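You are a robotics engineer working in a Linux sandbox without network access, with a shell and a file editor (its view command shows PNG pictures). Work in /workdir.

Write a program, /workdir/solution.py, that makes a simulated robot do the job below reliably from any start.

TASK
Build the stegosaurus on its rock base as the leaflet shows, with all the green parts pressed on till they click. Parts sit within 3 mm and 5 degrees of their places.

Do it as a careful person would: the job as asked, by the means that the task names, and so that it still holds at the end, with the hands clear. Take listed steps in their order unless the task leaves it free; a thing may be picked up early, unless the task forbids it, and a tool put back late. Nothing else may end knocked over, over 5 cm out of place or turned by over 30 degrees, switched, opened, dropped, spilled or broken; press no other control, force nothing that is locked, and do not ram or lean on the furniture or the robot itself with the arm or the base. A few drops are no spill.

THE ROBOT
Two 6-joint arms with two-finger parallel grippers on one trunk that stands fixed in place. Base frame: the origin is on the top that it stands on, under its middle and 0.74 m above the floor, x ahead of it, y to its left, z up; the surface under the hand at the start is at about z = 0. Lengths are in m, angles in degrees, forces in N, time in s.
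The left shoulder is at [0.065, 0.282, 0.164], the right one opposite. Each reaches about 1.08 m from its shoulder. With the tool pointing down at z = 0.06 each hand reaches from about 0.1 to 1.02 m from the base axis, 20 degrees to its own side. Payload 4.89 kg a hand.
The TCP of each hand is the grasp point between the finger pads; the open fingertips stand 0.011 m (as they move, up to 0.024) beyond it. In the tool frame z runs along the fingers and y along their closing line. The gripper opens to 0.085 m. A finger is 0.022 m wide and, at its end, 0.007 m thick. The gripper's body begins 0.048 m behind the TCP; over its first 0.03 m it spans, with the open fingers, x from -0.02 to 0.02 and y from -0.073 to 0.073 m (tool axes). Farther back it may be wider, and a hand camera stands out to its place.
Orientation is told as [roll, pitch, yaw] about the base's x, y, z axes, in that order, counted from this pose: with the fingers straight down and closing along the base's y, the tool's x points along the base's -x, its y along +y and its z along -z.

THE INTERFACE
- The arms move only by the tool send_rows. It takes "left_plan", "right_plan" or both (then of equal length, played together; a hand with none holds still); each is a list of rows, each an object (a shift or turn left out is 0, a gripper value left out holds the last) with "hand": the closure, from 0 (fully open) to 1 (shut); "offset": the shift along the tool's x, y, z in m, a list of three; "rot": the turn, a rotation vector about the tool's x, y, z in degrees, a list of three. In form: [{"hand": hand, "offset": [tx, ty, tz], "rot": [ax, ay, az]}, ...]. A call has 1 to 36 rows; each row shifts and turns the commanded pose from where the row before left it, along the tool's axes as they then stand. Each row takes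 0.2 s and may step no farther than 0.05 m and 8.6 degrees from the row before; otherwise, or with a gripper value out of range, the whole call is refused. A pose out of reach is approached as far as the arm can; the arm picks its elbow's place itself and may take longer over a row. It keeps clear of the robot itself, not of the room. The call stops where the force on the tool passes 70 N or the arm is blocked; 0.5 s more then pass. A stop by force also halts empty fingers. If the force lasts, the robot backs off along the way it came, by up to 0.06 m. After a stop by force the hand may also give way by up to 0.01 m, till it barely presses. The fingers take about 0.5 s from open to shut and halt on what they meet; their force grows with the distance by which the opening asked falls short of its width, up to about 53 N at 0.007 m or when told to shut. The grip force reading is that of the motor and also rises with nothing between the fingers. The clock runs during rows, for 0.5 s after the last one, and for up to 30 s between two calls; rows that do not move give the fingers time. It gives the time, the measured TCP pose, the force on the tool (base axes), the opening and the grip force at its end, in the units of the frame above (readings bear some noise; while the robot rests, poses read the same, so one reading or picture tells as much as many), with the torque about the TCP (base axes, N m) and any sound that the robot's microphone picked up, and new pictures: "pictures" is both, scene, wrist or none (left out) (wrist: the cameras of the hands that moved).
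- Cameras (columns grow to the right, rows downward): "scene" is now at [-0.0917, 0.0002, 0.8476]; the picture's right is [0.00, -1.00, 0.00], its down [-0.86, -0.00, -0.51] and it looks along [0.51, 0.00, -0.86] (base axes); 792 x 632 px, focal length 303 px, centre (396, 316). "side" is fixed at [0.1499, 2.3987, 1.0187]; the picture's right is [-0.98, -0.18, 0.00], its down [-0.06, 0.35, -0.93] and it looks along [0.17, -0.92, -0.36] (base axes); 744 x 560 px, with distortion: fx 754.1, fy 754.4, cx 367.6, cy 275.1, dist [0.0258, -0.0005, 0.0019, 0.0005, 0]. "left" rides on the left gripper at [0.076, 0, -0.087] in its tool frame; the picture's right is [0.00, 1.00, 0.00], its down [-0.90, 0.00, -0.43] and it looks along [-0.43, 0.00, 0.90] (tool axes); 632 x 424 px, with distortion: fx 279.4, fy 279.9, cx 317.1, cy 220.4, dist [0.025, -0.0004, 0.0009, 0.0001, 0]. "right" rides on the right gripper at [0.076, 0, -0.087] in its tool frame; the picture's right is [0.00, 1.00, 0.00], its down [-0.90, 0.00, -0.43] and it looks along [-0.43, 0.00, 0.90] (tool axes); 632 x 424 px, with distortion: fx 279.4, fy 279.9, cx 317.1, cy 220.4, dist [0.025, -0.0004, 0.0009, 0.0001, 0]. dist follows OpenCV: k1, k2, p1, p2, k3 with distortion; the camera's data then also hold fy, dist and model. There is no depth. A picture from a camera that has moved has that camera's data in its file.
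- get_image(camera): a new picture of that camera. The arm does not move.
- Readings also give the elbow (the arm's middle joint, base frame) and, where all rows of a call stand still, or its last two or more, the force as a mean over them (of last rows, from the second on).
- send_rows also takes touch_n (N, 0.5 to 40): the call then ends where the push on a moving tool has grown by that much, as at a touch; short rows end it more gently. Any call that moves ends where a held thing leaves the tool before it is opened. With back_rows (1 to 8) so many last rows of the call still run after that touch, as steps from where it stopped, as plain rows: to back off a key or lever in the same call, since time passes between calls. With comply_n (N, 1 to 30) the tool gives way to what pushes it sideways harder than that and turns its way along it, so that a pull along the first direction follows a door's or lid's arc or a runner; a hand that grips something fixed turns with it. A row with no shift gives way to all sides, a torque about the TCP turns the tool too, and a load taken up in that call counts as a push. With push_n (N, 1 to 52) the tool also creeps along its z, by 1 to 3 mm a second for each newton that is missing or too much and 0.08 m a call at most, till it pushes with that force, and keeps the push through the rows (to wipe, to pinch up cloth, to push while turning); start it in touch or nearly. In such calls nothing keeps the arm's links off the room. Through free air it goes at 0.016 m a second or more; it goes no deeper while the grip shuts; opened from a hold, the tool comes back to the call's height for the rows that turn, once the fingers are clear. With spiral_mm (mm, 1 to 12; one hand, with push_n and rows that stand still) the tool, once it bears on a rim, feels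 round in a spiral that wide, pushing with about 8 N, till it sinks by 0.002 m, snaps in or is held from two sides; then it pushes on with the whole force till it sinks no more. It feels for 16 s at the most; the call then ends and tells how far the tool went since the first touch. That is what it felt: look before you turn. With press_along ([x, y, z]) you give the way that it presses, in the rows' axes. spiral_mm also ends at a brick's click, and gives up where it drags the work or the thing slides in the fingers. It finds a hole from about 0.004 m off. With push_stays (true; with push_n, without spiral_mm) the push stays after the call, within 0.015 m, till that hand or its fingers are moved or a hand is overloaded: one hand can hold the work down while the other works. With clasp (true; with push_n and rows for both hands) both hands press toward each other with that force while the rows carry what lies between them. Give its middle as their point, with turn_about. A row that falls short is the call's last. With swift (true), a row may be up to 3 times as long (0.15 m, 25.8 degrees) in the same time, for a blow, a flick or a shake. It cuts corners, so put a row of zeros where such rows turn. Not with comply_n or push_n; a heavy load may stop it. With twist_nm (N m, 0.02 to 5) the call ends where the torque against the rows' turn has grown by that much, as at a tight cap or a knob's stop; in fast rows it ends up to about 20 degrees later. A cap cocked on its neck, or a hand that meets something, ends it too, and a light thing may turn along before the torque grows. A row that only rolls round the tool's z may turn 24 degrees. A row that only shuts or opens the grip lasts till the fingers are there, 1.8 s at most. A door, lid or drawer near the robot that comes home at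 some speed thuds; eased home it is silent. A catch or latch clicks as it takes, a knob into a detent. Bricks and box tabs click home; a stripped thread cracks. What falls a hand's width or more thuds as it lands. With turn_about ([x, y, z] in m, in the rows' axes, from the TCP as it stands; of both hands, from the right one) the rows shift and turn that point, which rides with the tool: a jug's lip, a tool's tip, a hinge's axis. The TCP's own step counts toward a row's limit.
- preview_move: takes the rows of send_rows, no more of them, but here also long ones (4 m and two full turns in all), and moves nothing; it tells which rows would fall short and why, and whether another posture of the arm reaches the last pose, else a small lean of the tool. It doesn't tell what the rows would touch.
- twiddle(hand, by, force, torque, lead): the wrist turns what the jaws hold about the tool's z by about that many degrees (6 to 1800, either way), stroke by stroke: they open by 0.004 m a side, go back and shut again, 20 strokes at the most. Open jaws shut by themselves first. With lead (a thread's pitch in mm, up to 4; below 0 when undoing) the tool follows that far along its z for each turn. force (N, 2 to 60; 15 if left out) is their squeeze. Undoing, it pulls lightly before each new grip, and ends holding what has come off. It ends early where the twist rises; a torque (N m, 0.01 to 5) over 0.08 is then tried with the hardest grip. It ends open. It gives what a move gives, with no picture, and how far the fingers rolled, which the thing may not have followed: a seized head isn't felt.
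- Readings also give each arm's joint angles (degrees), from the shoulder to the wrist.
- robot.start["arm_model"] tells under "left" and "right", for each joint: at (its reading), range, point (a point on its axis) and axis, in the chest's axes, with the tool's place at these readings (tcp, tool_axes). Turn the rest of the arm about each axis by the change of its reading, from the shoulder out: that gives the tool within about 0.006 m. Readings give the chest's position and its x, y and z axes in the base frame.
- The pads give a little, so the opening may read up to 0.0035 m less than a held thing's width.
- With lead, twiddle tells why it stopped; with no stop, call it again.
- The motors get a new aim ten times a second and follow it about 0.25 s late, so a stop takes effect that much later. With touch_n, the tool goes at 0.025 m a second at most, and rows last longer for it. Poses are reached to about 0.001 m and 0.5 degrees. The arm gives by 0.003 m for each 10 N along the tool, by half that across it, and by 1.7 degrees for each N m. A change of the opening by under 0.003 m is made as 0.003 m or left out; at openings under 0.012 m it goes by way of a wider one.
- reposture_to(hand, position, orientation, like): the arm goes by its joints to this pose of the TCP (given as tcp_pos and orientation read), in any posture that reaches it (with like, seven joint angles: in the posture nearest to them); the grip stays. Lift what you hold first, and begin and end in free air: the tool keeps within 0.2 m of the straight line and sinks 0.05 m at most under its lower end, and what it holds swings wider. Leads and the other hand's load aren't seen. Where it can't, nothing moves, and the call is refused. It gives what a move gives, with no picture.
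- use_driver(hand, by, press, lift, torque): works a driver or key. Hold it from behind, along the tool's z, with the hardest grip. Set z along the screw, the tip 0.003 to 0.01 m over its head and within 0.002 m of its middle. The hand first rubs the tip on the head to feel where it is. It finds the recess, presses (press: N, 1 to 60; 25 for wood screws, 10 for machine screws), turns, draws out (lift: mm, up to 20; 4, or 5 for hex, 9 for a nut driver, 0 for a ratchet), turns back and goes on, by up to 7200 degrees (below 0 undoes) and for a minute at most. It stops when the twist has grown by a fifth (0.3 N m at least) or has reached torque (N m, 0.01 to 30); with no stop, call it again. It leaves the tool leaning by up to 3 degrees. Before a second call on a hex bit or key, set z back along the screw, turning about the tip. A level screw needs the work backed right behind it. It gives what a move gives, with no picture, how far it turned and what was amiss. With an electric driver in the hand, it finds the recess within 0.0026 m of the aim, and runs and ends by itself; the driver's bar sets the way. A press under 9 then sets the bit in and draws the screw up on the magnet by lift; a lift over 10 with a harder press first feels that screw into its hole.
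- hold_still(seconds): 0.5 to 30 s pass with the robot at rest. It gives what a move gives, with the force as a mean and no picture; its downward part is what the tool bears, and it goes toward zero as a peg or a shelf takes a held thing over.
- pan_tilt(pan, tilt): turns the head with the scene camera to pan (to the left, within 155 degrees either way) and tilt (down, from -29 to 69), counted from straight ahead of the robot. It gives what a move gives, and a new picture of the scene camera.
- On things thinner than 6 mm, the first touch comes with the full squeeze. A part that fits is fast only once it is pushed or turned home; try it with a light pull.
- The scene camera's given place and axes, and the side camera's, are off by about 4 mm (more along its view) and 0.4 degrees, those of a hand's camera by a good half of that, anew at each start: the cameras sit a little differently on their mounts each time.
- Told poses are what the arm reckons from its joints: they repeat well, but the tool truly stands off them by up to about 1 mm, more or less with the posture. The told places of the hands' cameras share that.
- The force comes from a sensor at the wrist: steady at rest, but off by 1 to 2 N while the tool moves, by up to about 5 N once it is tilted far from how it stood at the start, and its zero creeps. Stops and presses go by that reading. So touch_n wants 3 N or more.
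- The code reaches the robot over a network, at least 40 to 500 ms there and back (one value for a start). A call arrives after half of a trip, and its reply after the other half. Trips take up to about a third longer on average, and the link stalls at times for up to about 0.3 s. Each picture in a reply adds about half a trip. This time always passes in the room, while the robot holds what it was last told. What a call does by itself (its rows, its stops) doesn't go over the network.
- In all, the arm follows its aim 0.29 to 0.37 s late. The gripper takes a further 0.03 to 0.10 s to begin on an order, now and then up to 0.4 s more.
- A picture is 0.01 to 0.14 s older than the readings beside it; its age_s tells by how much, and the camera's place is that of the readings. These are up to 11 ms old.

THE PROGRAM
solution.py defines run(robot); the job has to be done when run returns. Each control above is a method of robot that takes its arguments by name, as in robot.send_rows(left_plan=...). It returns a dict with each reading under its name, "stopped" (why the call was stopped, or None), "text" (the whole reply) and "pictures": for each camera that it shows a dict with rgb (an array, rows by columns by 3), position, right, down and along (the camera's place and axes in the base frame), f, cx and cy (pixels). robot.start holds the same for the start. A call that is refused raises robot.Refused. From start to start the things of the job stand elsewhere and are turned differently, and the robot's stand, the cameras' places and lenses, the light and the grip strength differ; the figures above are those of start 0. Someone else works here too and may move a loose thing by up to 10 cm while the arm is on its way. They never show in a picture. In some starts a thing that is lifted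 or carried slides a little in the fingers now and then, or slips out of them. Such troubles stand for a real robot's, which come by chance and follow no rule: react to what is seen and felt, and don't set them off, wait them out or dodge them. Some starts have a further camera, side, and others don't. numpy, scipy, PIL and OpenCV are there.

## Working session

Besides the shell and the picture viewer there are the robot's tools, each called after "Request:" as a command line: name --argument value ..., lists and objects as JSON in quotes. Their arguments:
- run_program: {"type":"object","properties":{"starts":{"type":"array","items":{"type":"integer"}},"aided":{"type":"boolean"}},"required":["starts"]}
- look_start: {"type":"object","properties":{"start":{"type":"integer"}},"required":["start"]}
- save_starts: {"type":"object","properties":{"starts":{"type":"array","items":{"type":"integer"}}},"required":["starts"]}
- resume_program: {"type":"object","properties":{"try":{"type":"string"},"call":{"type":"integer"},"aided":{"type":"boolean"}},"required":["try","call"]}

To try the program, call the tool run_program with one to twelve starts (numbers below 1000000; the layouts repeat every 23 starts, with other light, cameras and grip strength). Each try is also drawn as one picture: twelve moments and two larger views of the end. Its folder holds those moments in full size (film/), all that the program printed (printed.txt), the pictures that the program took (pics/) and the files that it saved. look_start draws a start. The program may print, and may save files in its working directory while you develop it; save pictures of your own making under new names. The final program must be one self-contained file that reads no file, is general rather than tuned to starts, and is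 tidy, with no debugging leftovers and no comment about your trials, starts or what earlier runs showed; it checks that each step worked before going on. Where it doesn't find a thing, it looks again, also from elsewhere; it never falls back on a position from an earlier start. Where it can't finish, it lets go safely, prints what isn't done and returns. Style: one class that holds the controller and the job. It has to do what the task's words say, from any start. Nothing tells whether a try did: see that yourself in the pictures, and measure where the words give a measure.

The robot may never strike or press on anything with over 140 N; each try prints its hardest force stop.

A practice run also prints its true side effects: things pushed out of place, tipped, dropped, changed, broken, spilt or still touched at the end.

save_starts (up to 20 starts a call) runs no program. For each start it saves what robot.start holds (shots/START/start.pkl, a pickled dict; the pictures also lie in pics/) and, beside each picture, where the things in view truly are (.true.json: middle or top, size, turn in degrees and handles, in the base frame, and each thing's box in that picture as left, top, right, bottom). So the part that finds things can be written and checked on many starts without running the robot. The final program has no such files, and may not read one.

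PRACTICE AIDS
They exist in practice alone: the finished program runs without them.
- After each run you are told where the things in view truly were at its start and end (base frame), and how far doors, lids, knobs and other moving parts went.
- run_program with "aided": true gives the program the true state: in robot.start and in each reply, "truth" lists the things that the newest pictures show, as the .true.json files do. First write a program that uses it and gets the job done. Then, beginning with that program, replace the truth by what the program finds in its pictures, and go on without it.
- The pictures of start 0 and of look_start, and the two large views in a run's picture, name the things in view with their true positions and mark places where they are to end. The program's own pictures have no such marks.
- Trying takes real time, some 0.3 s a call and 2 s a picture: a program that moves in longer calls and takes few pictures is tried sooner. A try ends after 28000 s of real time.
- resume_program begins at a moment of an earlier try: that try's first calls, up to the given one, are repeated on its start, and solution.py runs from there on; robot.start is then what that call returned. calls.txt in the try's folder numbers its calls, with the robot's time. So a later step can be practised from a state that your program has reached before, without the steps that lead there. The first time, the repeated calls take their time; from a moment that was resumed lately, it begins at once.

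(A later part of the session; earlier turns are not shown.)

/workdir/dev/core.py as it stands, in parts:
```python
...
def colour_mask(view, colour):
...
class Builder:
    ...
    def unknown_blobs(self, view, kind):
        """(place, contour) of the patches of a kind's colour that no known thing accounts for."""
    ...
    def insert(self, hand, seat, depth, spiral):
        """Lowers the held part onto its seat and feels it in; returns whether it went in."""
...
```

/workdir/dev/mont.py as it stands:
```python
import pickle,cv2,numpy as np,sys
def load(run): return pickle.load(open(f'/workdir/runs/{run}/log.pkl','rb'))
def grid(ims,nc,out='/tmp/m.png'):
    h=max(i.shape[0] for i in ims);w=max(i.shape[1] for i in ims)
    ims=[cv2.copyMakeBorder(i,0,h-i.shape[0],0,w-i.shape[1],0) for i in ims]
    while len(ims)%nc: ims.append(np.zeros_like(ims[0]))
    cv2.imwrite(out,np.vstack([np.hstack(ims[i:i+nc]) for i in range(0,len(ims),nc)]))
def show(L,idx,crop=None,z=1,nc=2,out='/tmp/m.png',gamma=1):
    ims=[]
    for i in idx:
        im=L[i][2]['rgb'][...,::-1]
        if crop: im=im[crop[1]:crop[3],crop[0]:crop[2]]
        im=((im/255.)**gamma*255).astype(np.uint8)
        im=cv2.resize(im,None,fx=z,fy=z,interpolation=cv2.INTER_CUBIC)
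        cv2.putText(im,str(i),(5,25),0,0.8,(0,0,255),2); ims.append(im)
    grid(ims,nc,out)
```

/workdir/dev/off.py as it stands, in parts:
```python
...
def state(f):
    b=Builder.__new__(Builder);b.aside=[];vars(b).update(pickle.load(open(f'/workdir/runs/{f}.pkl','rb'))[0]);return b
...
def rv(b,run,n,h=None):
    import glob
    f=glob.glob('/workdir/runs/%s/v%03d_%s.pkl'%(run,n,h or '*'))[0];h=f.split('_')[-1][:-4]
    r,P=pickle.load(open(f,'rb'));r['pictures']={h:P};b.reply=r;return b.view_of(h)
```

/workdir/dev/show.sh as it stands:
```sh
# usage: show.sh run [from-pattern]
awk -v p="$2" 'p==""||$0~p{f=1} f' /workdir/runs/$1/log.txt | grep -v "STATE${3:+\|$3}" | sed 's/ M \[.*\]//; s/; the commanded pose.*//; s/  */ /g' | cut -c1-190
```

```bash
cd /workdir; sh dev/show.sh 032_start41 'first hind' 'fit \|agree\|stock' | head -70
```

```text
[103 218] ===== first hind leg
[106 222] grasp (0, 48) gap 43.8
[110 230] closed right w 34 open 34.0 off [ 0.39 0.25 -0.27 -0.1 0.1 0.29]
[114 238] best base 0.71 [474.77 -42.94 -0.58 0.54 0.04 106.42] d [-0.25 0.83 0.34 0.45 -0.17 -0.01]
[116 241] TEXT right stopped in row 1 (right hand): the held thing left the tool
first hind leg, attempt 1: the thick leg slipped out of the fingers
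[122 249] STANDUP
[128 263] STRAY thick leg [480.36 5.24 92.79] 0.12 [480.24 3.61 14.01 -0.01 0. 104.13]
[134 280] STRAY thick leg [606.47 21.8 12. ] 0.87 [626.36 28.29 9.74 90.09 0.01 -72.14]
[135 280] PINCH [626.36 28.29 9.74 90.09 0.01 -72.14] tool [ 589.39 16.38 25.26 -0.02 45. -162.15] 34 hold [ -0. 15.58 38.82 -0. -45.09 -90. ]
[139 290] closed right w 34 open 34.0 off [-0.65 0.52 0.28 0.15 -0.3 0.03]
[140 292] SETDOWN right
[144 302] TEXT right stopped in row 9 (right hand): the force on the tool changed by as much as was asked
[145 304] push right 1 [ -73.67 -123.97 -12.47 -0.01 0.13 73.5 ] F [1.2, 0.4, 0.3] open 34.0
[147 308] set [620.13 -29.97 0.73 -0.01 0.13 179.92]
[153 324] STRAY thick leg [620.09 -29.98 22.23] 0.81 [619.62 -29.75 -0.39 -0.05 -0.01 179.88]
[154 324] grasp (0, 48) gap 38.6
[155 324] grasp (0, 48) gap 38.6
[160 336] closed right w 34 open 34.0 off [ 0.74 -0.57 -0.37 0. 0. 0.31]
[165 342] TEXT right stopped in row 8 (right hand): the held thing left the tool
first hind leg, attempt 2: the thick leg slipped out of the fingers
[171 351] STANDUP
[177 365] STRAY thick leg [558.67 -1.33 92.43] 0.86 [572.03 -9.75 12.54 -0.02 -82.25 153.08]
[178 365] PINCH [572.03 -9.75 12.54 -0.02 -82.25 153.08] tool [587.8 -17.76 39.01 -0. 0. 153.06] 20 hold [23.85 0. 21.1 0. 82.25 0. ]
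[182 374] closed right w 20 open 20.0 off [ 0.2 0.17 -0.09 -0.3 0.3 -0.14]
[183 376] SETDOWN right
[187 383] TEXT right stopped in row 10 (right hand): the force on the tool changed by as much as was asked
[188 385] push right 1 [ -53.57 -129.68 -0.07 -3.1 -82.54 -13.59] F [0.0, 1.3, 0.0] open 20.0
[190 388] set [619.93 -9.08 13.13 -3.1 -82.54 92.84]
[196 404] STRAY thick leg [619.82 -30.4 15.92] 0.87 [619.72 -9.03 12.56 -0.21 -82.24 89.81]
[197 404] PINCH [619.72 -9.03 12.56 -0.21 -82.24 89.81] tool [619.52 -35.96 29.29 -0.04 -45. 89.63] 20 hold [12.94 0. 28.95 0. 37.24 0. ]
[201 414] closed right w 20 open 20.0 off [ 0.58 0.12 -0.18 -0.22 0. 0.02]
[202 415] SETDOWN right
[205 418] TEXT right heard: thud | stopped in row 7 (right hand): the held thing left the tool
first hind leg, attempt 3: the thick leg slipped out of the fingers
[206 420] TEXT left heard: thud
[211 426] STANDUP
[217 440] STRAY thick leg [621.56 -34.55 86.78] 0.09 [630.22 -16.72 79.61 -3.09 -70.59 67.46]
[235 475] STRAY thick leg [698.28 -12.51 12. ] 0.01 [631.08 -16.5 26.88 0. -82.14 65.34]
first hind leg, attempt 4: the stray thick leg is not to be seen
[246 490] grasp (0, 48) gap 6.4
[250 498] closed right w 34 open 33.5 off [ 0.11 0.21 -0.3 -0.3 0.2 -0.2 ]
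[254 505] best base 0.77 [474.56 -43.07 -0.48 0.3 -0.05 106.4 ] d [-0.07 0.24 0.1 -0.25 -0.09 -0.02]
[257 513] push right 6 [ 0.68 0.17 7.07 0.14 -0.08 0.15] F [-1.4, 0.6, 7.0] open 33.5
[258 521] TEXT right heard: snap
[258 521] rock right 18 [ 0.75 -0.22 -1.12 0.24 -0.88 -0.05] F [-5.9, -0.5, 16.9] open 33.5
[259 524] push right 1 [ 0.62 -0.12 -1.13 0.24 -0.68 -0.15] F [-1.2, 1.2, 0.1] open 33.5
[262 528] best base 0.79 [475.12 -43.12 -0.85 -0.19 0.03 106.18] d [-0.2 -0.53 -0.37 -0.49 0.08 -0.22]
[262 528] ===== second hind leg
second hind leg, attempt 1: no standing thick leg is to be seen
[280 557] STANDUP
[286 570] STRAY thick leg [475.05 -43.13 20.65] 0.03 [475.6 -43.74 0. 0. 0. 107.51]
[304 605] STRAY thick leg [696.43 -12.48 12. ] 0.04 [477.13 -41.35 -0. 0. 0. 107.57]
second hind leg, attempt 2: the stray thick leg is not to be seen
second hind leg, attempt 3: no standing thick leg is to be seen
[330 644] STANDUP
[336 657] STRAY thick leg [475.05 -43.13 20.65] 0.04 [475.6 -42.69 0. -0. -0. 106.69]
[354 692] STRAY thick leg [698.26 -13.12 12. ] 0.04 [478.29 -42.98 -0. 0. -0. 109.81]
second hind leg, attempt 4: the stray thick leg is not to be seen
second hind leg, attempt 5: no standing thick leg is to be seen
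[380 731] STANDUP
[386 744] STRAY thick leg [475.05 -43.13 20.65] 0.02 [474.85 -44.62 0.01 -0. -0. 107.92]
[404 780] STRAY thick leg [698.79 -12.64 12. ] 0.09 [476.11 -43.86 -0. 0. -0. 105.21]
second hind leg, attempt 6: the stray thick leg is not to be seen
second hind leg, attempt 7: no standing thick leg is to be seen
Stopped: no attempt worked for the second hind leg
[435 826] SLIDE [302. -5. 0. 0. 0. 90.5] [304. -38. 0. 0. 0. 90.5]
Not fitted: second hind leg, belly, back, neck, tail, head, front orange plate, red plate, hind orange plate, pink neck plate, yellow neck plate, yellow tail plate, pink tail plate, inner sp
real 671 s
```

```bash
cd /workdir; sh dev/show.sh 032_start43 '' 'agree\|stock\|best base\|fit base' | head -60
```

```text
[5 8] best rack 0.88 [594.64 231.89 2.81 -0.25 -0.12 100.76] d [ 1.92 0.02 2.81 -0.25 -0.12 0.76]
[7 15] SLIDE [306. -66. 0. 0. 0. 90.] [306. -16. 0. 0. 0. 90.]
[27 52] SLIDE [303. -24. 0. 0. 0. 90.5] [302.91 -14. 0. 0. 0. 90.5 ]
[63 132] ===== plaque
[65 138] best rack 0.64 [598.39 230.1 1.38 0.31 -0.17 100.28] d [-2.46 -3.35 1.38 0.31 -0.17 -0.49]
[66 138] grasp (0, 19) gap 4.4
[68 143] fit plaque 0.74 [645.25 137.46 5.42 0.39 -0.97 100.73] d [ 0.31 0.21 0.31 0.12 0.09 -0.79] 
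[71 148] closed left w 5 open 4.9 off [ 0.23 -0.2 -0.2 0.3 0.3 -0.17]
[75 155] TEXT left stopped in row 4 (left hand): the held thing left the tool
plaque, attempt 1: the plaque slipped out of the fingers
[81 164] STANDUP
[87 178] STRAY plaque [ 582.77 -118.55 83.32] 0.27 [ 572.91 -121.51 16.51 90. 0.01 -116.19]
[93 197] STRAY plaque [ 556.47 -116.45 12. ] 0.36 [ 565.74 -126.19 20.76 37.92 -11.68 -122.97]
[99 216] STRAY plaque [ 503.88 -161.91 12. ] 0.27 [ 465.2 -162.41 24.2 -180. -0. -25.28]
plaque, attempt 2: a place is out of the left hand's reach
[106 228] STANDUP
[112 242] STRAY plaque [ 582.77 -118.55 83.32] 0.28 [ 561.58 -111.37 38.19 180. -0.01 -122.94]
[118 260] STRAY plaque [ 556.63 -115.73 12. ] 0.31 [ 558.05 -119.7 13.98 -0.02 -0.01 55.2 ]
[124 279] STRAY plaque [ 504.29 -160.97 12. ] 0.42 [ 474.68 -148.31 2.49 -90. -0. 157.7 ]
[126 288] TEXT left the left upper arm leant on something, up to 76 N | hardest press of base, trunk or arm so far: 74 N | stopped in row 29 (left hand): the arm was blocked (upper arm on so
plaque, attempt 3: stopped in row 29 (left hand): the arm was blocked (upper arm on something outside)
[127 290] TEXT right the left upper arm leant on something, up to 66 N | hardest press of base, trunk or arm so far: 74 N
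[129 292] TEXT right the left upper arm leant on something, up to 66 N | hardest press of base, trunk or arm so far: 74 N
[130 293] TEXT left the left upper arm leant on something, up to 80 N | hardest press of base, trunk or arm so far: 79 N | stopped in row 2 (left hand): the arm was blocked (upper arm on som
plaque, attempt 4: stopped in row 2 (left hand): the arm was blocked (upper arm on something outside)
[131 294] TEXT right the left upper arm leant on something, up to 70 N | hardest press of base, trunk or arm so far: 79 N
[133 296] TEXT right the left upper arm leant on something, up to 65 N | hardest press of base, trunk or arm so far: 79 N
[134 297] TEXT left the left upper arm leant on something, up to 79 N | hardest press of base, trunk or arm so far: 79 N | stopped in row 2 (left hand): the arm was blocked (upper arm on som
plaque, attempt 5: stopped in row 2 (left hand): the arm was blocked (upper arm on something outside)
[135 299] TEXT right the left upper arm leant on something, up to 70 N | hardest press of base, trunk or arm so far: 79 N
[137 300] TEXT right the left upper arm leant on something, up to 59 N | hardest press of base, trunk or arm so far: 79 N
[138 302] TEXT left the left upper arm leant on something, up to 78 N | hardest press of base, trunk or arm so far: 79 N | stopped in row 2 (left hand): the arm was blocked (upper arm on som
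plaque, attempt 6: stopped in row 2 (left hand): the arm was blocked (upper arm on something outside)
[139 303] TEXT right the left upper arm leant on something, up to 61 N | hardest press of base, trunk or arm so far: 79 N
[141 304] TEXT right the left upper arm leant on something, up to 61 N | hardest press of base, trunk or arm so far: 79 N
[142 306] TEXT left left hand out of reach, approached as far as the arm can: row 2 (row 2: joint 3 at its end (1 is at the shoulder); short by 0.006 m and 0.0 degrees) | the left upper arm 
plaque, attempt 7: the left hand fell short
Stopped: no attempt worked for the plaque
[143 307] TEXT right the left upper arm leant on something, up to 71 N | hardest press of base, trunk or arm so far: 79 N | stopped in row 2 (left hand): the arm was blocked (upper arm on so
Stopped: stopped in row 2 (left hand): the arm was blocked (upper arm on something outside)
Not fitted: plaque, first front leg, second front leg, first hind leg, second hind leg, belly, back, neck, tail, head, front orange plate, red plate, hind orange plate, pink neck plate, yell
real 251 s
```

```bash
cd /workdir; sh dev/show.sh 032_start45 'outer spike' 'agree\|stock' | head -70
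```

```text
[451 898] ===== outer spike
[453 902] best rack 0.63 [572.64 314.07 1.1 -0.51 0.18 -71.19] d [-0.3 -0.16 -0.38 0.04 -0.02 0.03]
[455 904] best rack 0.66 [572.6 313.39 1.52 -0.42 0.14 -71.13] d [ 0.63 -0.26 0.42 0.08 -0.04 0.05]
[457 906] best rack 0.67 [573.08 314.5 0.95 -0.38 -0.09 -71.3 ] d [-0.9 0.82 -0.57 0.05 -0.23 -0.17]
[458 906] grasp (0, 19) gap 6.9
[460 909] fit spike 0.86 [510.88 398.59 6.3 -0.1 -0.32 108.95] d [-0.47 1.09 1. -0.1 0.08 -0.82] 
[463 914] closed left w 5 open 5.3 off [ 0.03 -0.43 -0.61 -0.3 0. 0.25]
[466 918] TEXT left stopped in row 5 (left hand): the held thing left the tool
outer spike, attempt 1: the spike slipped out of the fingers
[474 931] STANDUP
[480 944] STRAY spike [499.51 359.83 152.8 ] 0.47 [499.78 394.93 0.02 0.01 0.01 -71.1 ]
[486 962] STRAY spike [493.34 393.01 12. ] 0.51 [511.03 399.66 11.54 22.47 -2.08 -66.98]
[487 962] PINCH [511.03 399.66 11.54 22.47 -2.08 -66.98] tool [ 503.29 397.71 45.44 2.08 -0. -156.98] 5 hold [ -0. 5.69 34.37 0. -22.47 -90. ]
[491 971] closed left w 5 open 5.3 off [-0.05 -0.14 0.44 -0.02 -0.11 0.21]
[492 972] SETDOWN left
[497 979] TEXT left stopped in row 8 (left hand): the force on the tool changed by as much as was asked
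[498 982] push left 1 [ -81.57 -167.77 -78.75 0.08 -0.08 -107.44] F [-0.6, -0.7, 1.2] open 4.9
[500 985] set [590.91 90.28 4.11 0.08 -0.08 0.26]
[506 1001] STRAY spike [590.89 90.25 22.31] 0.74 [590.89 89.6 0.04 -0. -0.03 -0.06]
[507 1001] grasp (0, 19) gap 66.5
[508 1001] grasp (0, 19) gap 66.5
[510 1011] fit spike 0.76 [591.08 89.73 0.48 0.06 0.17 179.82] d [-0.18 -0.13 0.43 0.06 0.17 -0.12] 
[513 1016] closed left w 5 open 4.9 off [ 0.54 0.34 -0.33 0. -0.1 0.02]
[518 1026] best neck 0.75 [472.8 -89.49 73.2 -0.08 0.05 108.14] d [ 1.4 -0.37 -0.8 -0.08 0.05 0.39]
[525 1037] fit spike held 0.52 [ -0.77 -0.64 37.5 -179.65 0.01 89.87] d [-0.26 -0.31 0.02 0.19 -0.17 0.11] 
[525 1037] best tail 0.84 [429.86 45.03 74.31 -0.05 0.01 107.76] d [-0.8 -1.06 0.31 -0.05 0.01 -0.37]
[527 1042] TEXT left stopped in row 5 (left hand): the force on the tool changed by as much as was asked
[528 1047] push left 6 [-0.53 -0.29 13.51 0.05 0.19 -0.23] F [-0.7, 0.4, 6.0] open 3.2
[529 1064] TEXT left the left tool went since the first touch: [0.0009, 0.0017, 0.0011]
outer spike, attempt 2: the spike slipped out of the fingers
[535 1075] TEXT left stopped in row 2 (left hand): the held thing left the tool
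outer spike, attempt 3: stopped in row 2 (left hand): the held thing left the tool
[541 1082] STANDUP
[547 1095] STRAY spike [399.22 145. 113.81] 0.35 [ 407.39 145.79 102.97 -176.79 37.22 13.13]
[553 1113] STRAY spike [426.03 125.82 12. ] 0.40 [400.99 146.13 92.88 -3.04 0. 104.04]
[559 1129] STRAY spike [383.99 113.04 12. ] 0.41 [399.63 145.3 91.88 1.38 2.13 107.37]
[565 1148] STRAY spike [391.07 189.25 12. ] 0.21 [399.96 145.23 93.68 -0.64 -1.08 109.06]
[571 1164] STRAY spike [415.95 169.03 12. ] 0.27 [400.51 146.8 93.23 -4.67 -4.1 102.12]
[577 1183] STRAY spike [414.31 200.15 12. ] 0.23 [399.91 144.62 94.45 -2.79 -0.59 104.36]
[583 1200] STRAY spike [365.03 155.15 12. ] 0.22 [398.58 145.6 93.88 3.44 -0. 103.48]
[589 1216] STRAY spike [346.48 117.1 12. ] 0.30 [400.06 146.62 91.77 -3.85 -2.28 109.77]
[595 1232] STRAY spike [455.04 143.85 12. ] 0.48 [397.51 145.06 90.51 -1.47 0.73 108.51]
[601 1250] STRAY spike [345.99 185.62 12. ] 0.27 [398.11 144.75 93.84 1.84 -1.51 109.86]
[607 1266] STRAY spike [447.97 89.13 12. ] 0.31 [398.62 144.92 92.72 2.59 -0.57 106.97]
[613 1284] STRAY spike [331.56 141.43 12. ] 0.22 [399.51 144.76 94.53 -1.21 -0.42 109.9 ]
[619 1300] STRAY spike [419.61 90.13 12. ] 0.30 [399.43 145.26 94.07 -0.43 -1.48 103.75]
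[625 1317] STRAY spike [445.39 192.53 12. ] 0.16 [399.09 143.9 96.01 0.97 1.53 108.03]
outer spike, attempt 4: the stray spike is not to be seen
[635 1333] best neck 0.78 [473.6 -89.38 73.4 -0.02 0.05 107.85] d [ 0.65 -0.66 -0.6 -0.02 0.05 0.09]
[641 1342] best rack 0.11 [567.55 316.88 1.05 -0.37 -0.09 -68.71] d [-4.02 -4.48 0.08 0.01 -0.02 2.6 ]
[643 1345] best rack 0.88 [593.61 288.96 2.39 -0.31 0.22 -59.95] d [ -0.21 1.72 2.39 -0.31 0.22 -179.95]
[645 1348] best rack 0.80 [594.64 286.82 1.1 -0.08 0.22 -59.94] d [ 2.37 -0.18 1.1 -0.08 0.22 0.02]
[647 1350] best rack 0.65 [595.94 286.74 0.97 -0.56 0.48 -59.37] d [ 0.72 1.08 -0.13 -0.49 0.26 0.57]
[649 1353] best rack 0.62 [596.83 287.86 1.28 -0.5 0.28 -59.84] d [-0.51 1.34 0.32 0.06 -0.2 -0.48]
outer spike, attempt 5: no spike is to be seen in the rack
[657 1366] STANDUP
[663 1379] STRAY spike [597.01 287.86 19.48] 0.03 [598.56 288.73 -0. -0. 0. -62.95]
[669 1395] STRAY spike [645.75 294.56 12. ] 0.04 [599.53 290.09 0. -0. 0. -53.46]
[675 1411] STRAY spike [675.77 269.61 12. ] 0.30 [696.88 236.98 17.78 -70.34 0. 25.95]
[681 1429] STRAY spike [684.44 244.18 12. ] 0.35 [685.81 248.8 46.61 179.99 -0.01 21.42]
[687 1446] STRAY spike [585.12 389.24 12. ] 0.02 [604.87 290.84 0. -0. -0. -46.79]
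[693 1462] STRAY spike [673.7 201.43 12. ] 0.31 [710.76 199.52 17.86 70.3 0. -58.64]
[699 1480] STRAY spike [561.06 249.61 12. ] 0.05 [597.56 286.26 -0. -0. 0. -55.5 ]
[705 1497] STRAY spike [696.82 362.97 12. ] 0.04 [589.77 284.53 -0. 0. 0. -57.68]
[711 1513] STRAY spike [610. 352.64 12. ] 0.02 [600.19 296.32 -0.01 -0. -0. -66.13]
[717 1529] STRAY spike [581.03 209.22 12. ] 0.04 [602.27 293.12 -0. -0. 0. -69.36]
[723 1545] STRAY spike [494.01 324.99 12. ] 0.05 [604.74 293.66 0.01 -0. -0. -74.25]
[729 1561] STRAY spike [605.12 159.11 12. ] 0.03 [598.7 288.41 0. 0. -0. -55.73]
[735 1577] STRAY spike [509.98 295.6 12. ] 0.05 [597.19 291.59 -0. -0. 0. -72.07]
[741 1593] STRAY spike [489.21 367.87 12. ] 0.01 [589.99 286.65 -0. 0. -0. -56.66]
```

```bash
cd /workdir; sh dev/show.sh 032_start30 '===== tail' 'agree\|stock\|fit ' | head -60; cat dev/crop.py
```

```text
[228 445] ===== tail
[233 454] best back 0.82 [497.53 -61.18 73.31 -0.12 -0.05 71.77] d [ 1.16 -0.41 -0.69 -0.12 -0.05 -0.18]
[235 459] push right 8 [ 482.7 -105.5 128.5 0.2 -15.3 72. ] F [-1.8, -0.1, 7.7] open 0.0
[236 461] push right 25 [ 482.8 -105.5 128.4 0.1 -15.4 72. ] F [-5.4, -1.1, 24.8] open 0.0
[239 465] grasp (0, 49) gap 18.2
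[243 472] closed left w 35 open 35.1 off [ 0.03 0.67 0.21 -0.1 0.1 -0.31]
[246 474] TEXT left stopped in row 2 (left hand): the force on the tool passed its limit at 70 N (the readings are from after the stop)
tail, attempt 1: the tail slipped out of the fingers
[253 486] STANDUP
[259 498] STRAY tail [303.87 254.63 37.19] 0.87 [308.42 190.23 -0.17 0.01 0.07 94.03]
[260 498] grasp (0, 49) gap 18.8
[261 498] grasp (0, 49) gap 18.8
[266 507] closed left w 35 open 35.1 off [-0.19 0.39 -0.24 0. 0. 0.09]
[271 515] best back 0.79 [497.94 -60.77 73.39 0.03 -0.05 71.86] d [ 0.52 -0.26 0.08 0.14 0. 0.09]
[273 520] push right 8 [ 483.5 -105.9 128.5 0.2 -15.2 72. ] F [-2.9, -0.4, 8.1] open 0.0
[274 522] push right 25 [ 483.5 -105.9 128.4 0.1 -15.4 72. ] F [-6.7, -1.3, 24.9] open 0.0
[276 524] TEXT left heard: thud | stopped in row 5 (left hand): the held thing left the tool
tail, attempt 2: the tail slipped out of the fingers
[283 534] STANDUP
[289 546] STRAY tail [451.22 255.01 246.5 ] 0.83 [ 506.62 277.76 35.7 -129.73 11.08 -178.58]
[290 546] PINCH [ 506.62 277.76 35.7 -129.73 11.08 -178.58] tool [ 441.61 251.08 37.42 -38.85 0. -169.5 ] 20 hold [ 64.09 -27.02 10.13 90. 0. -14.29]
[294 557] closed left w 20 open 20.5 off [-0.29 -0.19 0.05 0.15 -0.13 -0.16]
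[295 559] HANDOVER
[302 569] TEXT right stopped in row 7 (right hand): the force on the tool changed by as much as was asked
[303 571] closed right w 35 open 44.8 off [ 0.59 0.11 -69.1 -0.06 0.08 -0.05]
tail, attempt 3: the fingers did not get hold of the tail
[309 583] SETDOWN left
[313 590] TEXT left stopped in row 11 (left hand): the force on the tool changed by as much as was asked
[314 592] push left 1 [170.44 78.9 -42.32 -89.85 14.21 18.21] F [0.5, -0.6, 0.7] open 19.7
[316 595] set [453.53 57.72 31.37 -89.85 14.21 89.88]
[318 598] STANDUP
[324 610] STRAY tail [440.16 119.56 15.75] 0.80 [ 445.53 52.58 20.51 -126.28 3.36 89.15]
[325 610] PINCH [ 445.53 52.58 20.51 -126.28 3.36 89.15] tool [ 446.46 121.49 46.36 -18.26 19.07 -101.36] 10 hold [ 67.28 -24.11 -17.58 -140.67 -21.35 167.3 ]
[331 624] closed left w 10 open 18.1 off [ -1.68 0.48 -44.26 0.02 -0.05 0.06]
tail, attempt 4: the fingers did not get hold of the tail
[337 631] STANDUP
[343 643] STRAY tail [435.59 115.91 8.81] 0.88 [ 445.76 51.92 20.67 -126.3 3.26 89.25]
[344 643] PINCH [ 445.76 51.92 20.67 -126.3 3.26 89.25] tool [ 448.42 119.26 33.43 -18.25 19.07 -101.22] 28 hold [ 66.54 -12.3 -11.24 -140.7 -21.27 167.37]
[348 651] closed left w 28 open 28.1 off [-0.68 -0.43 0.37 0.19 -0.19 -0.05]
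[349 653] HANDOVER
[357 668] closed right w 35 open 35.6 off [-0.89 0.32 0.15 0.04 -0.06 -0.28]
[361 675] handed
[361 675] SETDOWN right
[365 686] TEXT right stopped in row 10 (right hand): the force on the tool changed by as much as was asked
[366 688] push right 1 [127.17 110.41 -73.38 0.24 -0.01 18.33] F [0.2, 0.4, 0.2] open 35.6
[368 691] set [410.01 26.55 0.31 0.24 -0.01 90. ]
[376 707] STRAY tail [410.06 90.3 13.82] 0.89 [410.75 26.29 -0.06 0.01 0.05 90.13]
[377 707] grasp (0, 49) gap 17.4
[378 707] grasp (0, 49) gap 17.4
[383 716] closed left w 35 open 35.1 off [-0.25 0.82 -0.31 -0.3 -0.1 -0.23]
[388 725] best back 0.77 [497.7 -61.03 73.47 -0.18 -0.02 71.81] d [-0.32 0.15 0.09 -0.21 0.02 -0.05]
[390 729] push right 8 [ 483.7 -105.9 128.2 -0.1 -15.4 71.8] F [-1.5, -0.2, 8.0] open 0.0
[391 731] push right 25 [ 483.7 -106. 128.1 -0.2 -15.5 71.8] F [-5.5, -1.1, 24.6] open 0.0
[394 737] best belly 0.88 [497.82 -61.28 50.31 0.03 -0.23 71.81] d [-0.2 -0.19 0.31 0.03 -0.23 -0.01]
[397 745] push left 6 [-0.41 -0.12 1.3 0.28 0.27 -0.27] F [0.0, 0.3, 5.9] open 35.1
[398 748] push left 26 [-0.38 -0.28 1.05 0.28 0.57 -0.27] F [-2.4, 3.5, 25.0] open 35.1
[399 750] push left 1 [-0.24 0.37 1.43 0.28 0.47 -0.17] F [2.8, 0.5, 0.3] open 35.1
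[404 759] push left 8 [ 523.2 14.6 125. 0.1 0.3 -108.2] F [1.5, 0.4, 8.5] open 0.0
[405 761] TEXT left heard: snap
[405 761] push left 30 [ 523.3 15. 123.7 0.2 -0.1 -108.3] F [-5.0, 4.7, 30.9] open 0.0
import sys; sys.path.insert(0,'/workdir/dev')
from off import *
import glob
def crop(run,n,box=(246,170,386,330),z=3,gamma=.7):
    f=glob.glob('/workdir/runs/%s/v%03d_*.pkl'%(run,n))[0]; r,P=pickle.load(open(f,'rb'))
    im=P['rgb'][box[1]:box[3],box[0]:box[2],::-1]; im=cv2.resize(((im/255.)**gamma*255).astype(np.uint8),None,fx=z,fy=z,interpolation=cv2.INTER_CUBIC)
    cv2.putText(im,'%s %d'%(run[4:],n),(4,16),0,.5,(0,255,255),1); return im
if __name__=='__main__':
    run=sys.argv[1]; box=eval(sys.argv[2]); z=float(sys.argv[3]); ims=[crop(run,int(n),box,z) for n in sys.argv[4:]]
    cols=max(1,1500//ims[0].shape[1]); 
    while len(ims)%cols and len(ims)>cols: ims.append(ims[0]*0)
    cv2.imwrite('/tmp/m.png',np.vstack([np.hstack(ims[i:i+cols]) for i in range(0,len(ims),cols)]))
```

```bash
cd /workdir; sed -n 236,252p runs/032_start30/calls.txt | cut -c1-400; grep -n 'SLIDE\|^\[24[0-9]' runs/032_start30/log.txt | cut -c1-420; ls runs/032_start30/film
```

```text
236 461.4 s send_rows
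237 461.4 s preview_move
238 465.0 s send_rows
239 465.6 s preview_move
240 467.2 s send_rows
241 468.3 s send_rows
242 470.4 s send_rows
243 471.8 s send_rows
244 473.2 s send_rows
245 473.3 s preview_move
246 474.3 s send_rows
247 477.1 s send_rows
248 478.3 s send_rows
249 478.4 s preview_move
250 481.8 s send_rows
251 483.0 s send_rows
252 483.1 s preview_move
6:[7 13] SLIDE [267.  -94.    0.    0.    0.   92.5] [262.64   5.9    0.     0.     0.    92.5 ]
167:[240 467]   fit tail  0.89 [306.83 191.24   0.47   0.38  -0.    93.29] d [ 0.28  0.04  0.45  0.12 -0.15  0.07] 
168:[240 467]   fit tail agree 0.94 [306.85 191.27   0.53   0.36  -0.06  93.35] d [ 0.03 -0.03  0.05 -0.02 -0.06  0.06] 
169:[243 472]   closed left w 35 open 35.1 off [ 0.03  0.67  0.21 -0.1   0.1  -0.31]
170:[246 474]   TEXT left stopped in row 2 (left hand): the force on the tool passed its limit at 70 N (the readings are from after the stop); the commanded pose is now the measured one
536:[999 1810] SLIDE [265.   1.   0.   0.   0.  91.] [267.  -94.    0.    0.    0.   92.5]
00_0s.png
01_43s.png
02_100s.png
03_191s.png
04_298s.png
05_459s.png
06_669s.png
07_826s.png
08_1019s.png
09_1329s.png
10_1643s.png
11_1843s.png
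```

View /workdir/runs/032_start30/film.png

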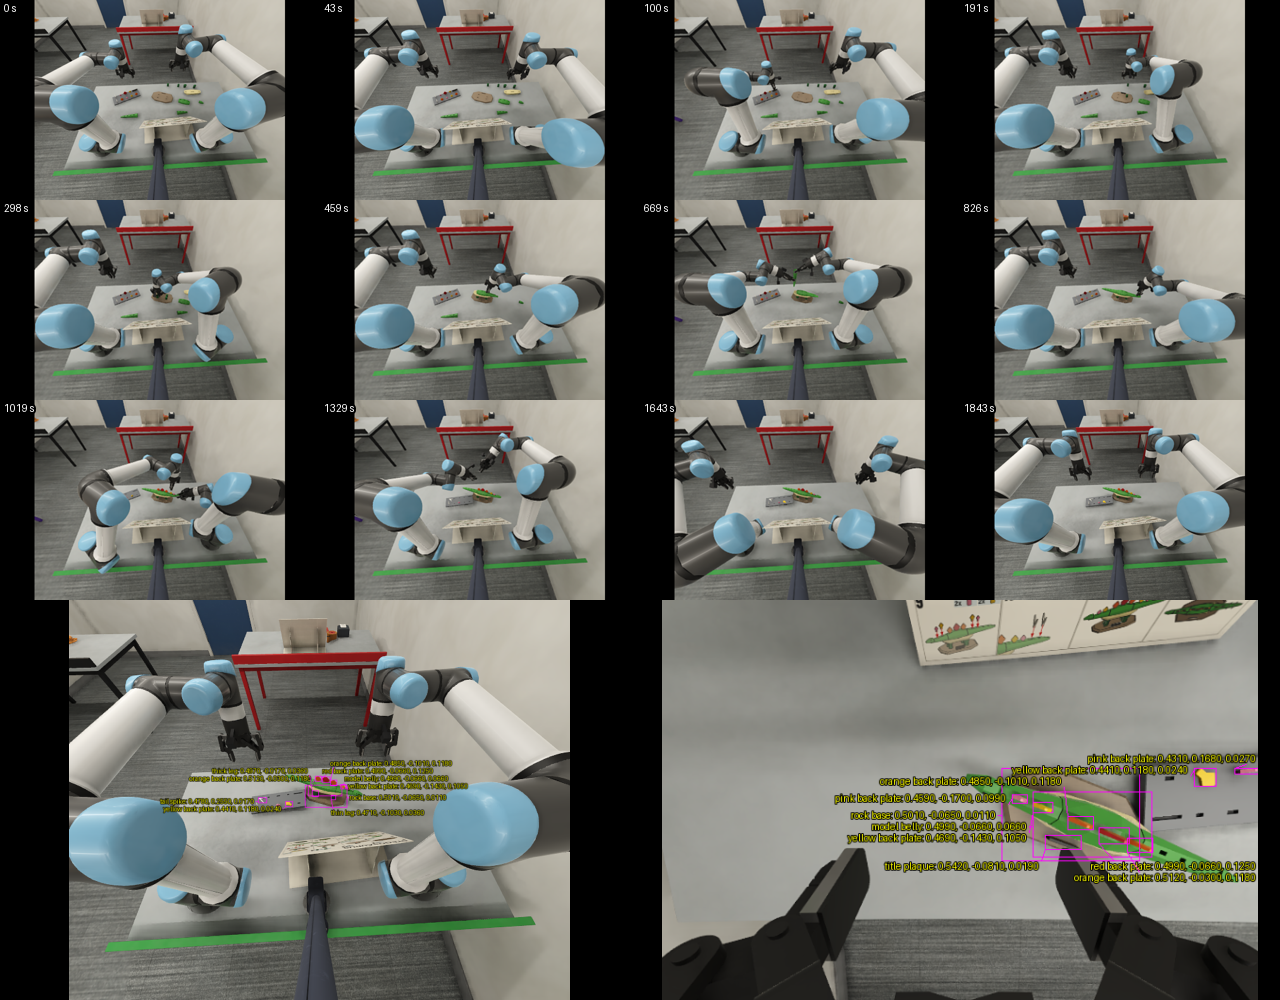

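```bash
cd /workdir; sh dev/show.sh 032_start30 '===== head' 'agree\|stock\|push\|held' | grep -v 'best \(back\|neck\|belly\)' | head -90
```

```text
[408 766] ===== head
[419 784] grasp (-15, 38) gap 1.7
[420 786] fit head 0.72 [ 421.63 -435.57 -0.69 -0.01 -0.1 63.48] d [ 0.24 -0.04 -0.38 -0.03 -0.03 0.01] 
[423 790] closed right w 24 open 24.0 off [-0.56 0.24 0.26 -0.18 -0. -0.31]
[431 811] TEXT right heard: snap
[431 811] rock right 18 [ 0.46 -0.26 -1.1 0.1 -0.16 0.09] F [-3.0, -0.8, 19.0] open 24.0
[435 817] fit head 0.85 [ 452.99 -198.57 79.4 0.03 0.13 71.54] d [ 1.39 0.09 0.4 0.03 0.13 -0.2 ] 
[435 817] ===== front orange plate
[446 834] best rack 0.91 [525.93 305.75 1.07 -0.01 -0.09 113.37] d [ 0.06 -0.21 -0.16 0.08 -0.05 -0.08]
[447 834] grasp (0, 19) gap 7.6
[449 839] fit orange plate 0.94 [538.68 201.65 4.51 0.17 -0.11 113.31] d [-0.58 -0.3 -0.83 -0.02 0.02 0.07] 
[452 844] closed left w 5 open 4.9 off [-0.41 -0.43 0.1 -0.2 0.1 -0.19]
[458 853] TEXT left stopped in row 2 (left hand): the force on the tool changed by as much as was asked
[460 863] spiral left 8 [-1.57 0.24 12.73 -0.62 0.46 0.07] F [1.3, -1.0, 1.4] open 4.3
[465 872] fit orange plate 0.94 [486.47 -97.74 97.22 -0. -0.05 71.77] d [-0.48 -0.81 0.22 -0. -0.05 0.1 ] 
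[465 872] ===== red plate
[467 877] best rack 0.88 [525.66 305.82 1.54 0.1 -0.08 113.37] d [0.17 0.22 0.46 0.11 0.01 0. ]
[468 877] grasp (0, 19) gap 7.6
[470 881] fit red plate 0.89 [553.38 317.89 6.01 -0.01 -0.06 113.03] d [-0. 0.02 0.09 -0.05 -0. -0.35] 
[473 886] closed left w 5 open 4.9 off [-0.01 0.34 0.49 0.2 0.1 0.03]
[484 908] fit red plate 0.98 [498.08 -61.55 100.99 0.06 -0.04 71.68] d [-0.36 -0.04 -0.01 0.06 -0.04 -0.3 ] 
[484 908] ===== hind orange plate
[486 913] best rack 0.76 [526.14 305.9 1.31 0.25 -0.08 113.34] d [-0.12 -0.47 -0.22 0.15 0. -0.03]
[487 913] grasp (0, 19) gap 7.5
[489 918] fit orange plate 0.84 [478.64 340.25 5.25 0.34 -0.11 113.37] d [ 0.15 -0.23 -0.66 -0.01 -0.05 0.06] 
[492 922] closed left w 5 open 5.1 off [ 0.4 -0.29 0.64 0.1 0.1 0.07]
[503 945] fit orange plate 0.93 [510.3 -25.23 97.38 0.02 0.02 71.33] d [-0.43 -0.12 0.38 0.02 0.02 -0.59] 
[503 945] ===== pink neck plate
[505 951] best rack 0.88 [525.75 305.61 1.43 0.21 -0.02 113.38] d [-0.11 0.47 0.11 -0.04 0.06 0.03]
[506 951] grasp (0, 19) gap 7.7
[508 955] fit pink plate 0.89 [533.55 363.99 5.2 0.7 -0.21 114.22] d [ 0.2 -0.33 -0.58 0.05 -0.05 0.46] 
[511 960] closed left w 5 open 4.9 off [-0.17 0.11 0.29 -0.2 -0.2 -0.18]
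[522 983] fit pink plate 0.89 [ 463.51 -166.97 84.27 0.04 -0. 71.32] d [-0.4 -0.21 0.27 0.04 -0. -0.66] 
[522 983] ===== yellow neck plate
[524 988] best rack 0.67 [526.79 306.19 1.36 0.42 0.04 113.69] d [ 0.12 -1.19 -0.06 0.21 0.06 0.31]
[525 988] grasp (0, 19) gap 7.6
[527 993] fit yellow plate 0.97 [573.66 271.79 5.62 -0.07 0.11 113.48] d [0.01 0.11 0.13 0.05 0.04 0.05] 
[530 997] closed left w 5 open 4.9 off [-0.56 -0.5 -0.79 -0.1 0.2 0.48]
[541 1021] fit yellow plate 0.95 [ 472. -140.24 88.34 0.05 0.01 70.69] d [-0.23 0.19 0.34 0.05 0.01 -1.49] 
[541 1021] ===== yellow tail plate
[543 1027] best rack 0.65 [526.63 306.29 1.09 0.56 0.08 113.71] d [ 0.15 0.1 -0.28 0.14 0.05 0.02]
[545 1028] best rack 0.62 [522.35 304.62 1.46 0.32 0.17 113.51] d [ 0.19 4.6 0.33 -0.24 0.08 -0.2 ]
[547 1030] best rack 0.63 [526.67 306.06 1.43 0.48 -0.05 113.8 ] d [-0.41 -4.54 -0.01 0.16 -0.22 0.29]
yellow tail plate, attempt 1: no yellow plate is to be seen in the rack
[555 1042] STANDUP
[561 1054] STRAY yellow plate [526.81 306.1 18.62] 0.00 [526.84 304.43 0. 0. -0. 115.69]
[567 1070] STRAY yellow plate [516.31 244.15 12. ] 0.92 [518.62 248.76 6.56 -9.48 -11.71 115.29]
[568 1070] PINCH [518.62 248.76 6.56 -9.48 -11.71 115.29] tool [515.93 242.72 46.36 -5.29 -0. 114.19] 5 hold [ 3.85 -1.62 40.13 4.16 11.73 0.85]
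[572 1083] closed left w 5 open 5.1 off [ 0.96 0.28 -0.77 0.01 0.22 0.17]
[573 1084] SETDOWN left
[577 1089] TEXT left stopped in row 4 (left hand): the force on the tool changed by as much as was asked
[580 1094] set [439.9 119.77 16.6 -0.12 -0.06 90.23]
[586 1104] STRAY yellow plate [439.86 119.75 33.8 ] 0.71 [433.56 127.57 23.91 92.61 0.86 168.05]
[587 1104] PINCH [433.56 127.57 23.91 92.61 0.86 168.05] tool [433.08 126.92 45.81 -0.86 0. 78.05] 10 hold [ -0. 21.85 -1.73 -180. -87.39 90. ]
[591 1116] closed left w 10 open 10.0 off [-0.75 0.24 -0.39 -0.16 0.3 -0.05]
[592 1118] HANDOVER
[602 1133] closed right w 5 open 4.9 off [ 0.03 0.2 -0.72 0.01 -0.18 0.14]
[606 1140] handed
[606 1140] SETDOWN right
[610 1147] TEXT right stopped in row 4 (right hand): the force on the tool changed by as much as was asked
[613 1152] set [439.11 120.3 16.94 0.21 -0.16 90.22]
[621 1168] STRAY yellow plate [439.17 120.25 34.14] 0.85 [435.93 123.35 23.78 90.16 -3.11 -90.22]
[622 1168] PINCH [435.93 123.35 23.78 90.16 -3.11 -90.22] tool [ 409.65 120.57 46.53 2.63 -0. -145.2 ] 20 hold [ 4.11 22.63 26.21 -87.64 -54.99 -2.88]
[626 1176] closed left w 20 open 19.7 off [-0.12 0.6 0.36 -0.17 0.01 -0.2 ]
[627 1177] SETDOWN left
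[631 1186] TEXT left stopped in row 4 (left hand): the force on the tool changed by as much as was asked
[634 1191] set [429.9 105.41 20.81 88.8 -1.01 144.83]
[640 1201] STRAY yellow plate [439.81 119.47 21.17] 0.87 [430.39 106.14 24.09 90.94 2.05 144.28]
[641 1201] PINCH [430.39 106.14 24.09 90.94 2.05 144.28] tool [441.9 129.16 46.23 -1.14 0. 89.26] 20 hold [ 3.3 22.69 25.05 -92.77 -54.97 3.39]
[645 1213] closed left w 20 open 19.7 off [-0.04 0.3 -0.47 -0.04 0.2 0.06]
[646 1214] SETDOWN left
[650 1217] TEXT left stopped in row 4 (left hand): the force on the tool changed by as much as was asked
[653 1222] set [430.18 105.7 20.58 91.32 0.98 145.09]
[659 1232] STRAY yellow plate [440.02 119.8 20.18] 0.85 [430.75 106.73 24.41 91.51 2.37 144.07]
[660 1232] PINCH [430.75 106.73 24.41 91.51 2.37 144.07] tool [442.39 129.7 46.27 -1.07 0. 89.04] 20 hold [ 3.15 22.66 24.84 -93.7 -54.94 4.52]
[664 1245] closed left w 20 open 19.7 off [ 0.3 -0.22 -0.53 0.33 0.3 0.13]
[665 1246] SETDOWN left
[669 1249] TEXT left stopped in row 4 (left hand): the force on the tool changed by as much as was asked
[672 1255] set [429.65 105.98 21.32 92.18 0.88 145.38]
yellow tail plate, attempt 2: the yellow plate will not stand
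[678 1261] STANDUP
[684 1273] STRAY yellow plate [439.42 120.12 20.67] 0.84 [431.54 107.05 24.62 -91.17 -2.15 -34.83]
[685 1273] PINCH [431.54 107.05 24.62 -91.17 -2.15 -34.83] tool [442.72 130.08 46.64 1.09 0. -89.85] 20 hold [ -3.14 -22.67 24.83 93.13 54.96 3.82]
[689 1281] closed left w 20 open 19.7 off [-0.48 -0.63 0.63 0.19 -0. 0.05]
[690 1283] SETDOWN left
[694 1290] TEXT left stopped in row 3 (left hand): the force on the tool changed by as much as was asked
[697 1295] set [449.32 134.38 21.04 -92.08 -1.2 145. ]
[703 1305] STRAY yellow plate [439.45 120.31 20.42] 0.82 [451.3 135.43 23.59 -88.26 2.87 144.68]
[704 1305] PINCH [451.3 135.43 23.59 -88.26 2.87 144.68] tool [438.96 112.52 46.33 -1.36 0. 89.65] 20 hold [ -4.31 -21.76 26.5 85.62 54.9 -5.35]
[708 1318] closed left w 20 open 19.7 off [-0.28 -0.15 -0.56 0.04 0.2 -0.06]
```

```bash
cd /workdir; ls runs/032_start43/v*; python3 dev/crop.py 032_start43 "(136,40,496,340)" 1.35 83 85 87 89 91 93
```

```text
runs/032_start43/v001_scene.pkl
runs/032_start43/v003_left.pkl
runs/032_start43/v005_right.pkl
runs/032_start43/v007_right.pkl
runs/032_start43/v023_scene.pkl
runs/032_start43/v025_left.pkl
runs/032_start43/v027_right.pkl
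runs/032_start43/v043_scene.pkl
runs/032_start43/v045_left.pkl
runs/032_start43/v047_right.pkl
runs/032_start43/v051_right.pkl
runs/032_start43/v052_right.pkl
runs/032_start43/v053_right.pkl
runs/032_start43/v054_right.pkl
runs/032_start43/v055_right.pkl
runs/032_start43/v059_left.pkl
runs/032_start43/v060_left.pkl
runs/032_start43/v061_left.pkl
runs/032_start43/v062_left.pkl
runs/032_start43/v063_left.pkl
runs/032_start43/v065_left.pkl
runs/032_start43/v068_left.pkl
runs/032_start43/v074_left.pkl
runs/032_start43/v083_left.pkl
runs/032_start43/v085_left.pkl
runs/032_start43/v087_left.pkl
runs/032_start43/v089_left.pkl
runs/032_start43/v091_left.pkl
runs/032_start43/v093_left.pkl
runs/032_start43/v095_left.pkl
runs/032_start43/v097_left.pkl
runs/032_start43/v099_left.pkl
runs/032_start43/v108_left.pkl
runs/032_start43/v110_left.pkl
runs/032_start43/v112_left.pkl
runs/032_start43/v114_left.pkl
runs/032_start43/v116_left.pkl
runs/032_start43/v118_left.pkl
runs/032_start43/v120_left.pkl
runs/032_start43/v122_left.pkl
runs/032_start43/v124_left.pkl
```

View /tmp/m.png

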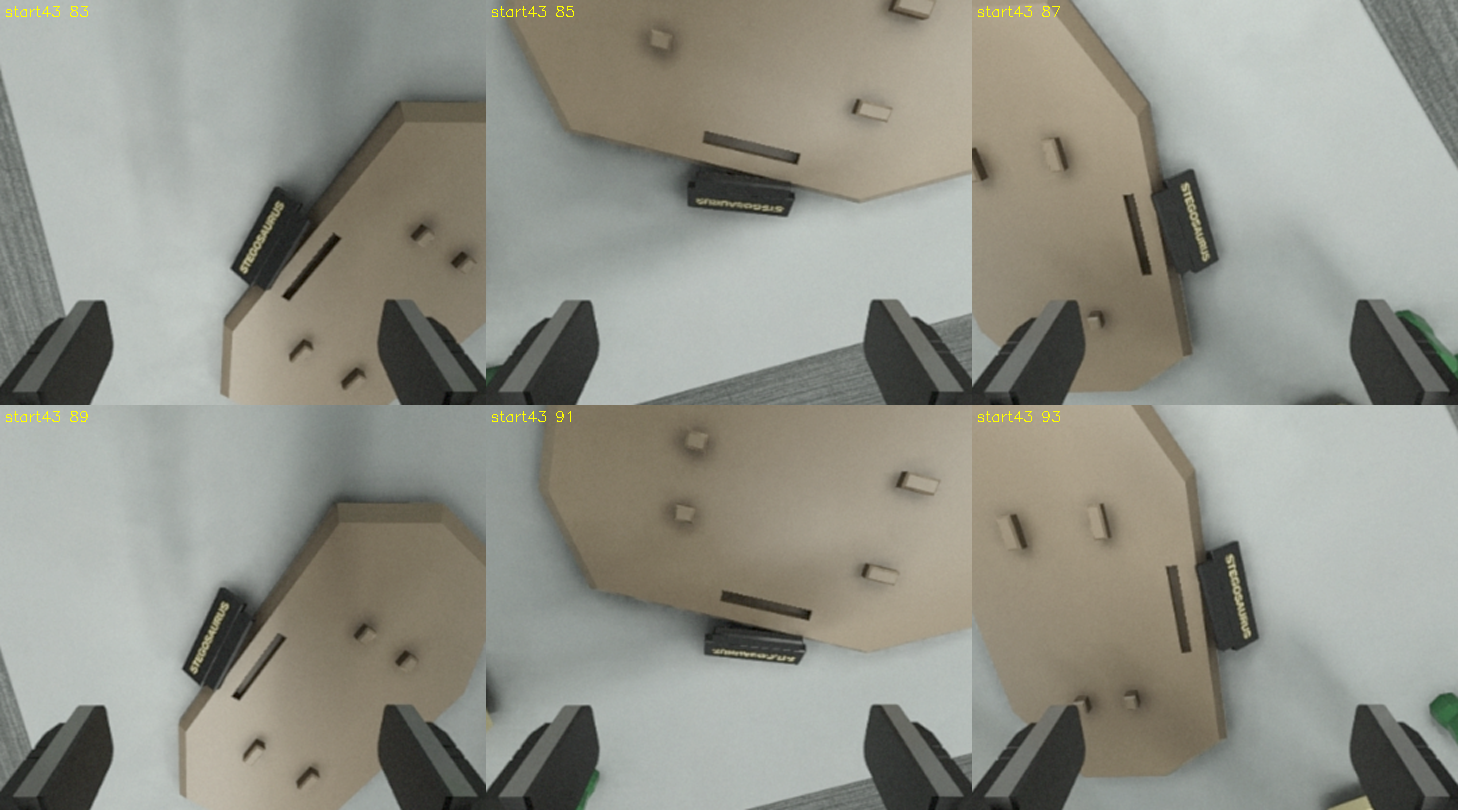

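```bash
cd /workdir; ls runs/032_start43/*.pkl | grep -v '/v'; cat > /tmp/t_pl.py <<'EOF'
import sys; sys.path.insert(0,'/workdir/dev')
from off import *
run='032_start43'; b=state(run+'/stand_81'); ims=[]
for n in (83,85,87,89,91,93):
    v=rv(b,run,n); im=np.clip(v.image[...,::-1],0,255).astype(np.uint8).copy()
    m=colour_mask(v,'black'); im[m>0]=(im[m>0]*.5+(0,0,128)).astype(np.uint8)
    for spot,c in b.unknown_blobs(v,'plaque'): cv2.polylines(im,[c.astype(np.int32)],True,(0,255,0))
    ims.append(cv2.resize(im[40:340,136:496],None,fx=1.35,fy=1.35))
cv2.imwrite('/tmp/m.png',np.vstack([np.hstack(ims[:3]),np.hstack(ims[3:])]))
EOF
python3 /tmp/t_pl.py
```

```text
runs/032_start43/plaque.pkl
runs/032_start43/stand_106.pkl
runs/032_start43/stand_81.pkl
```

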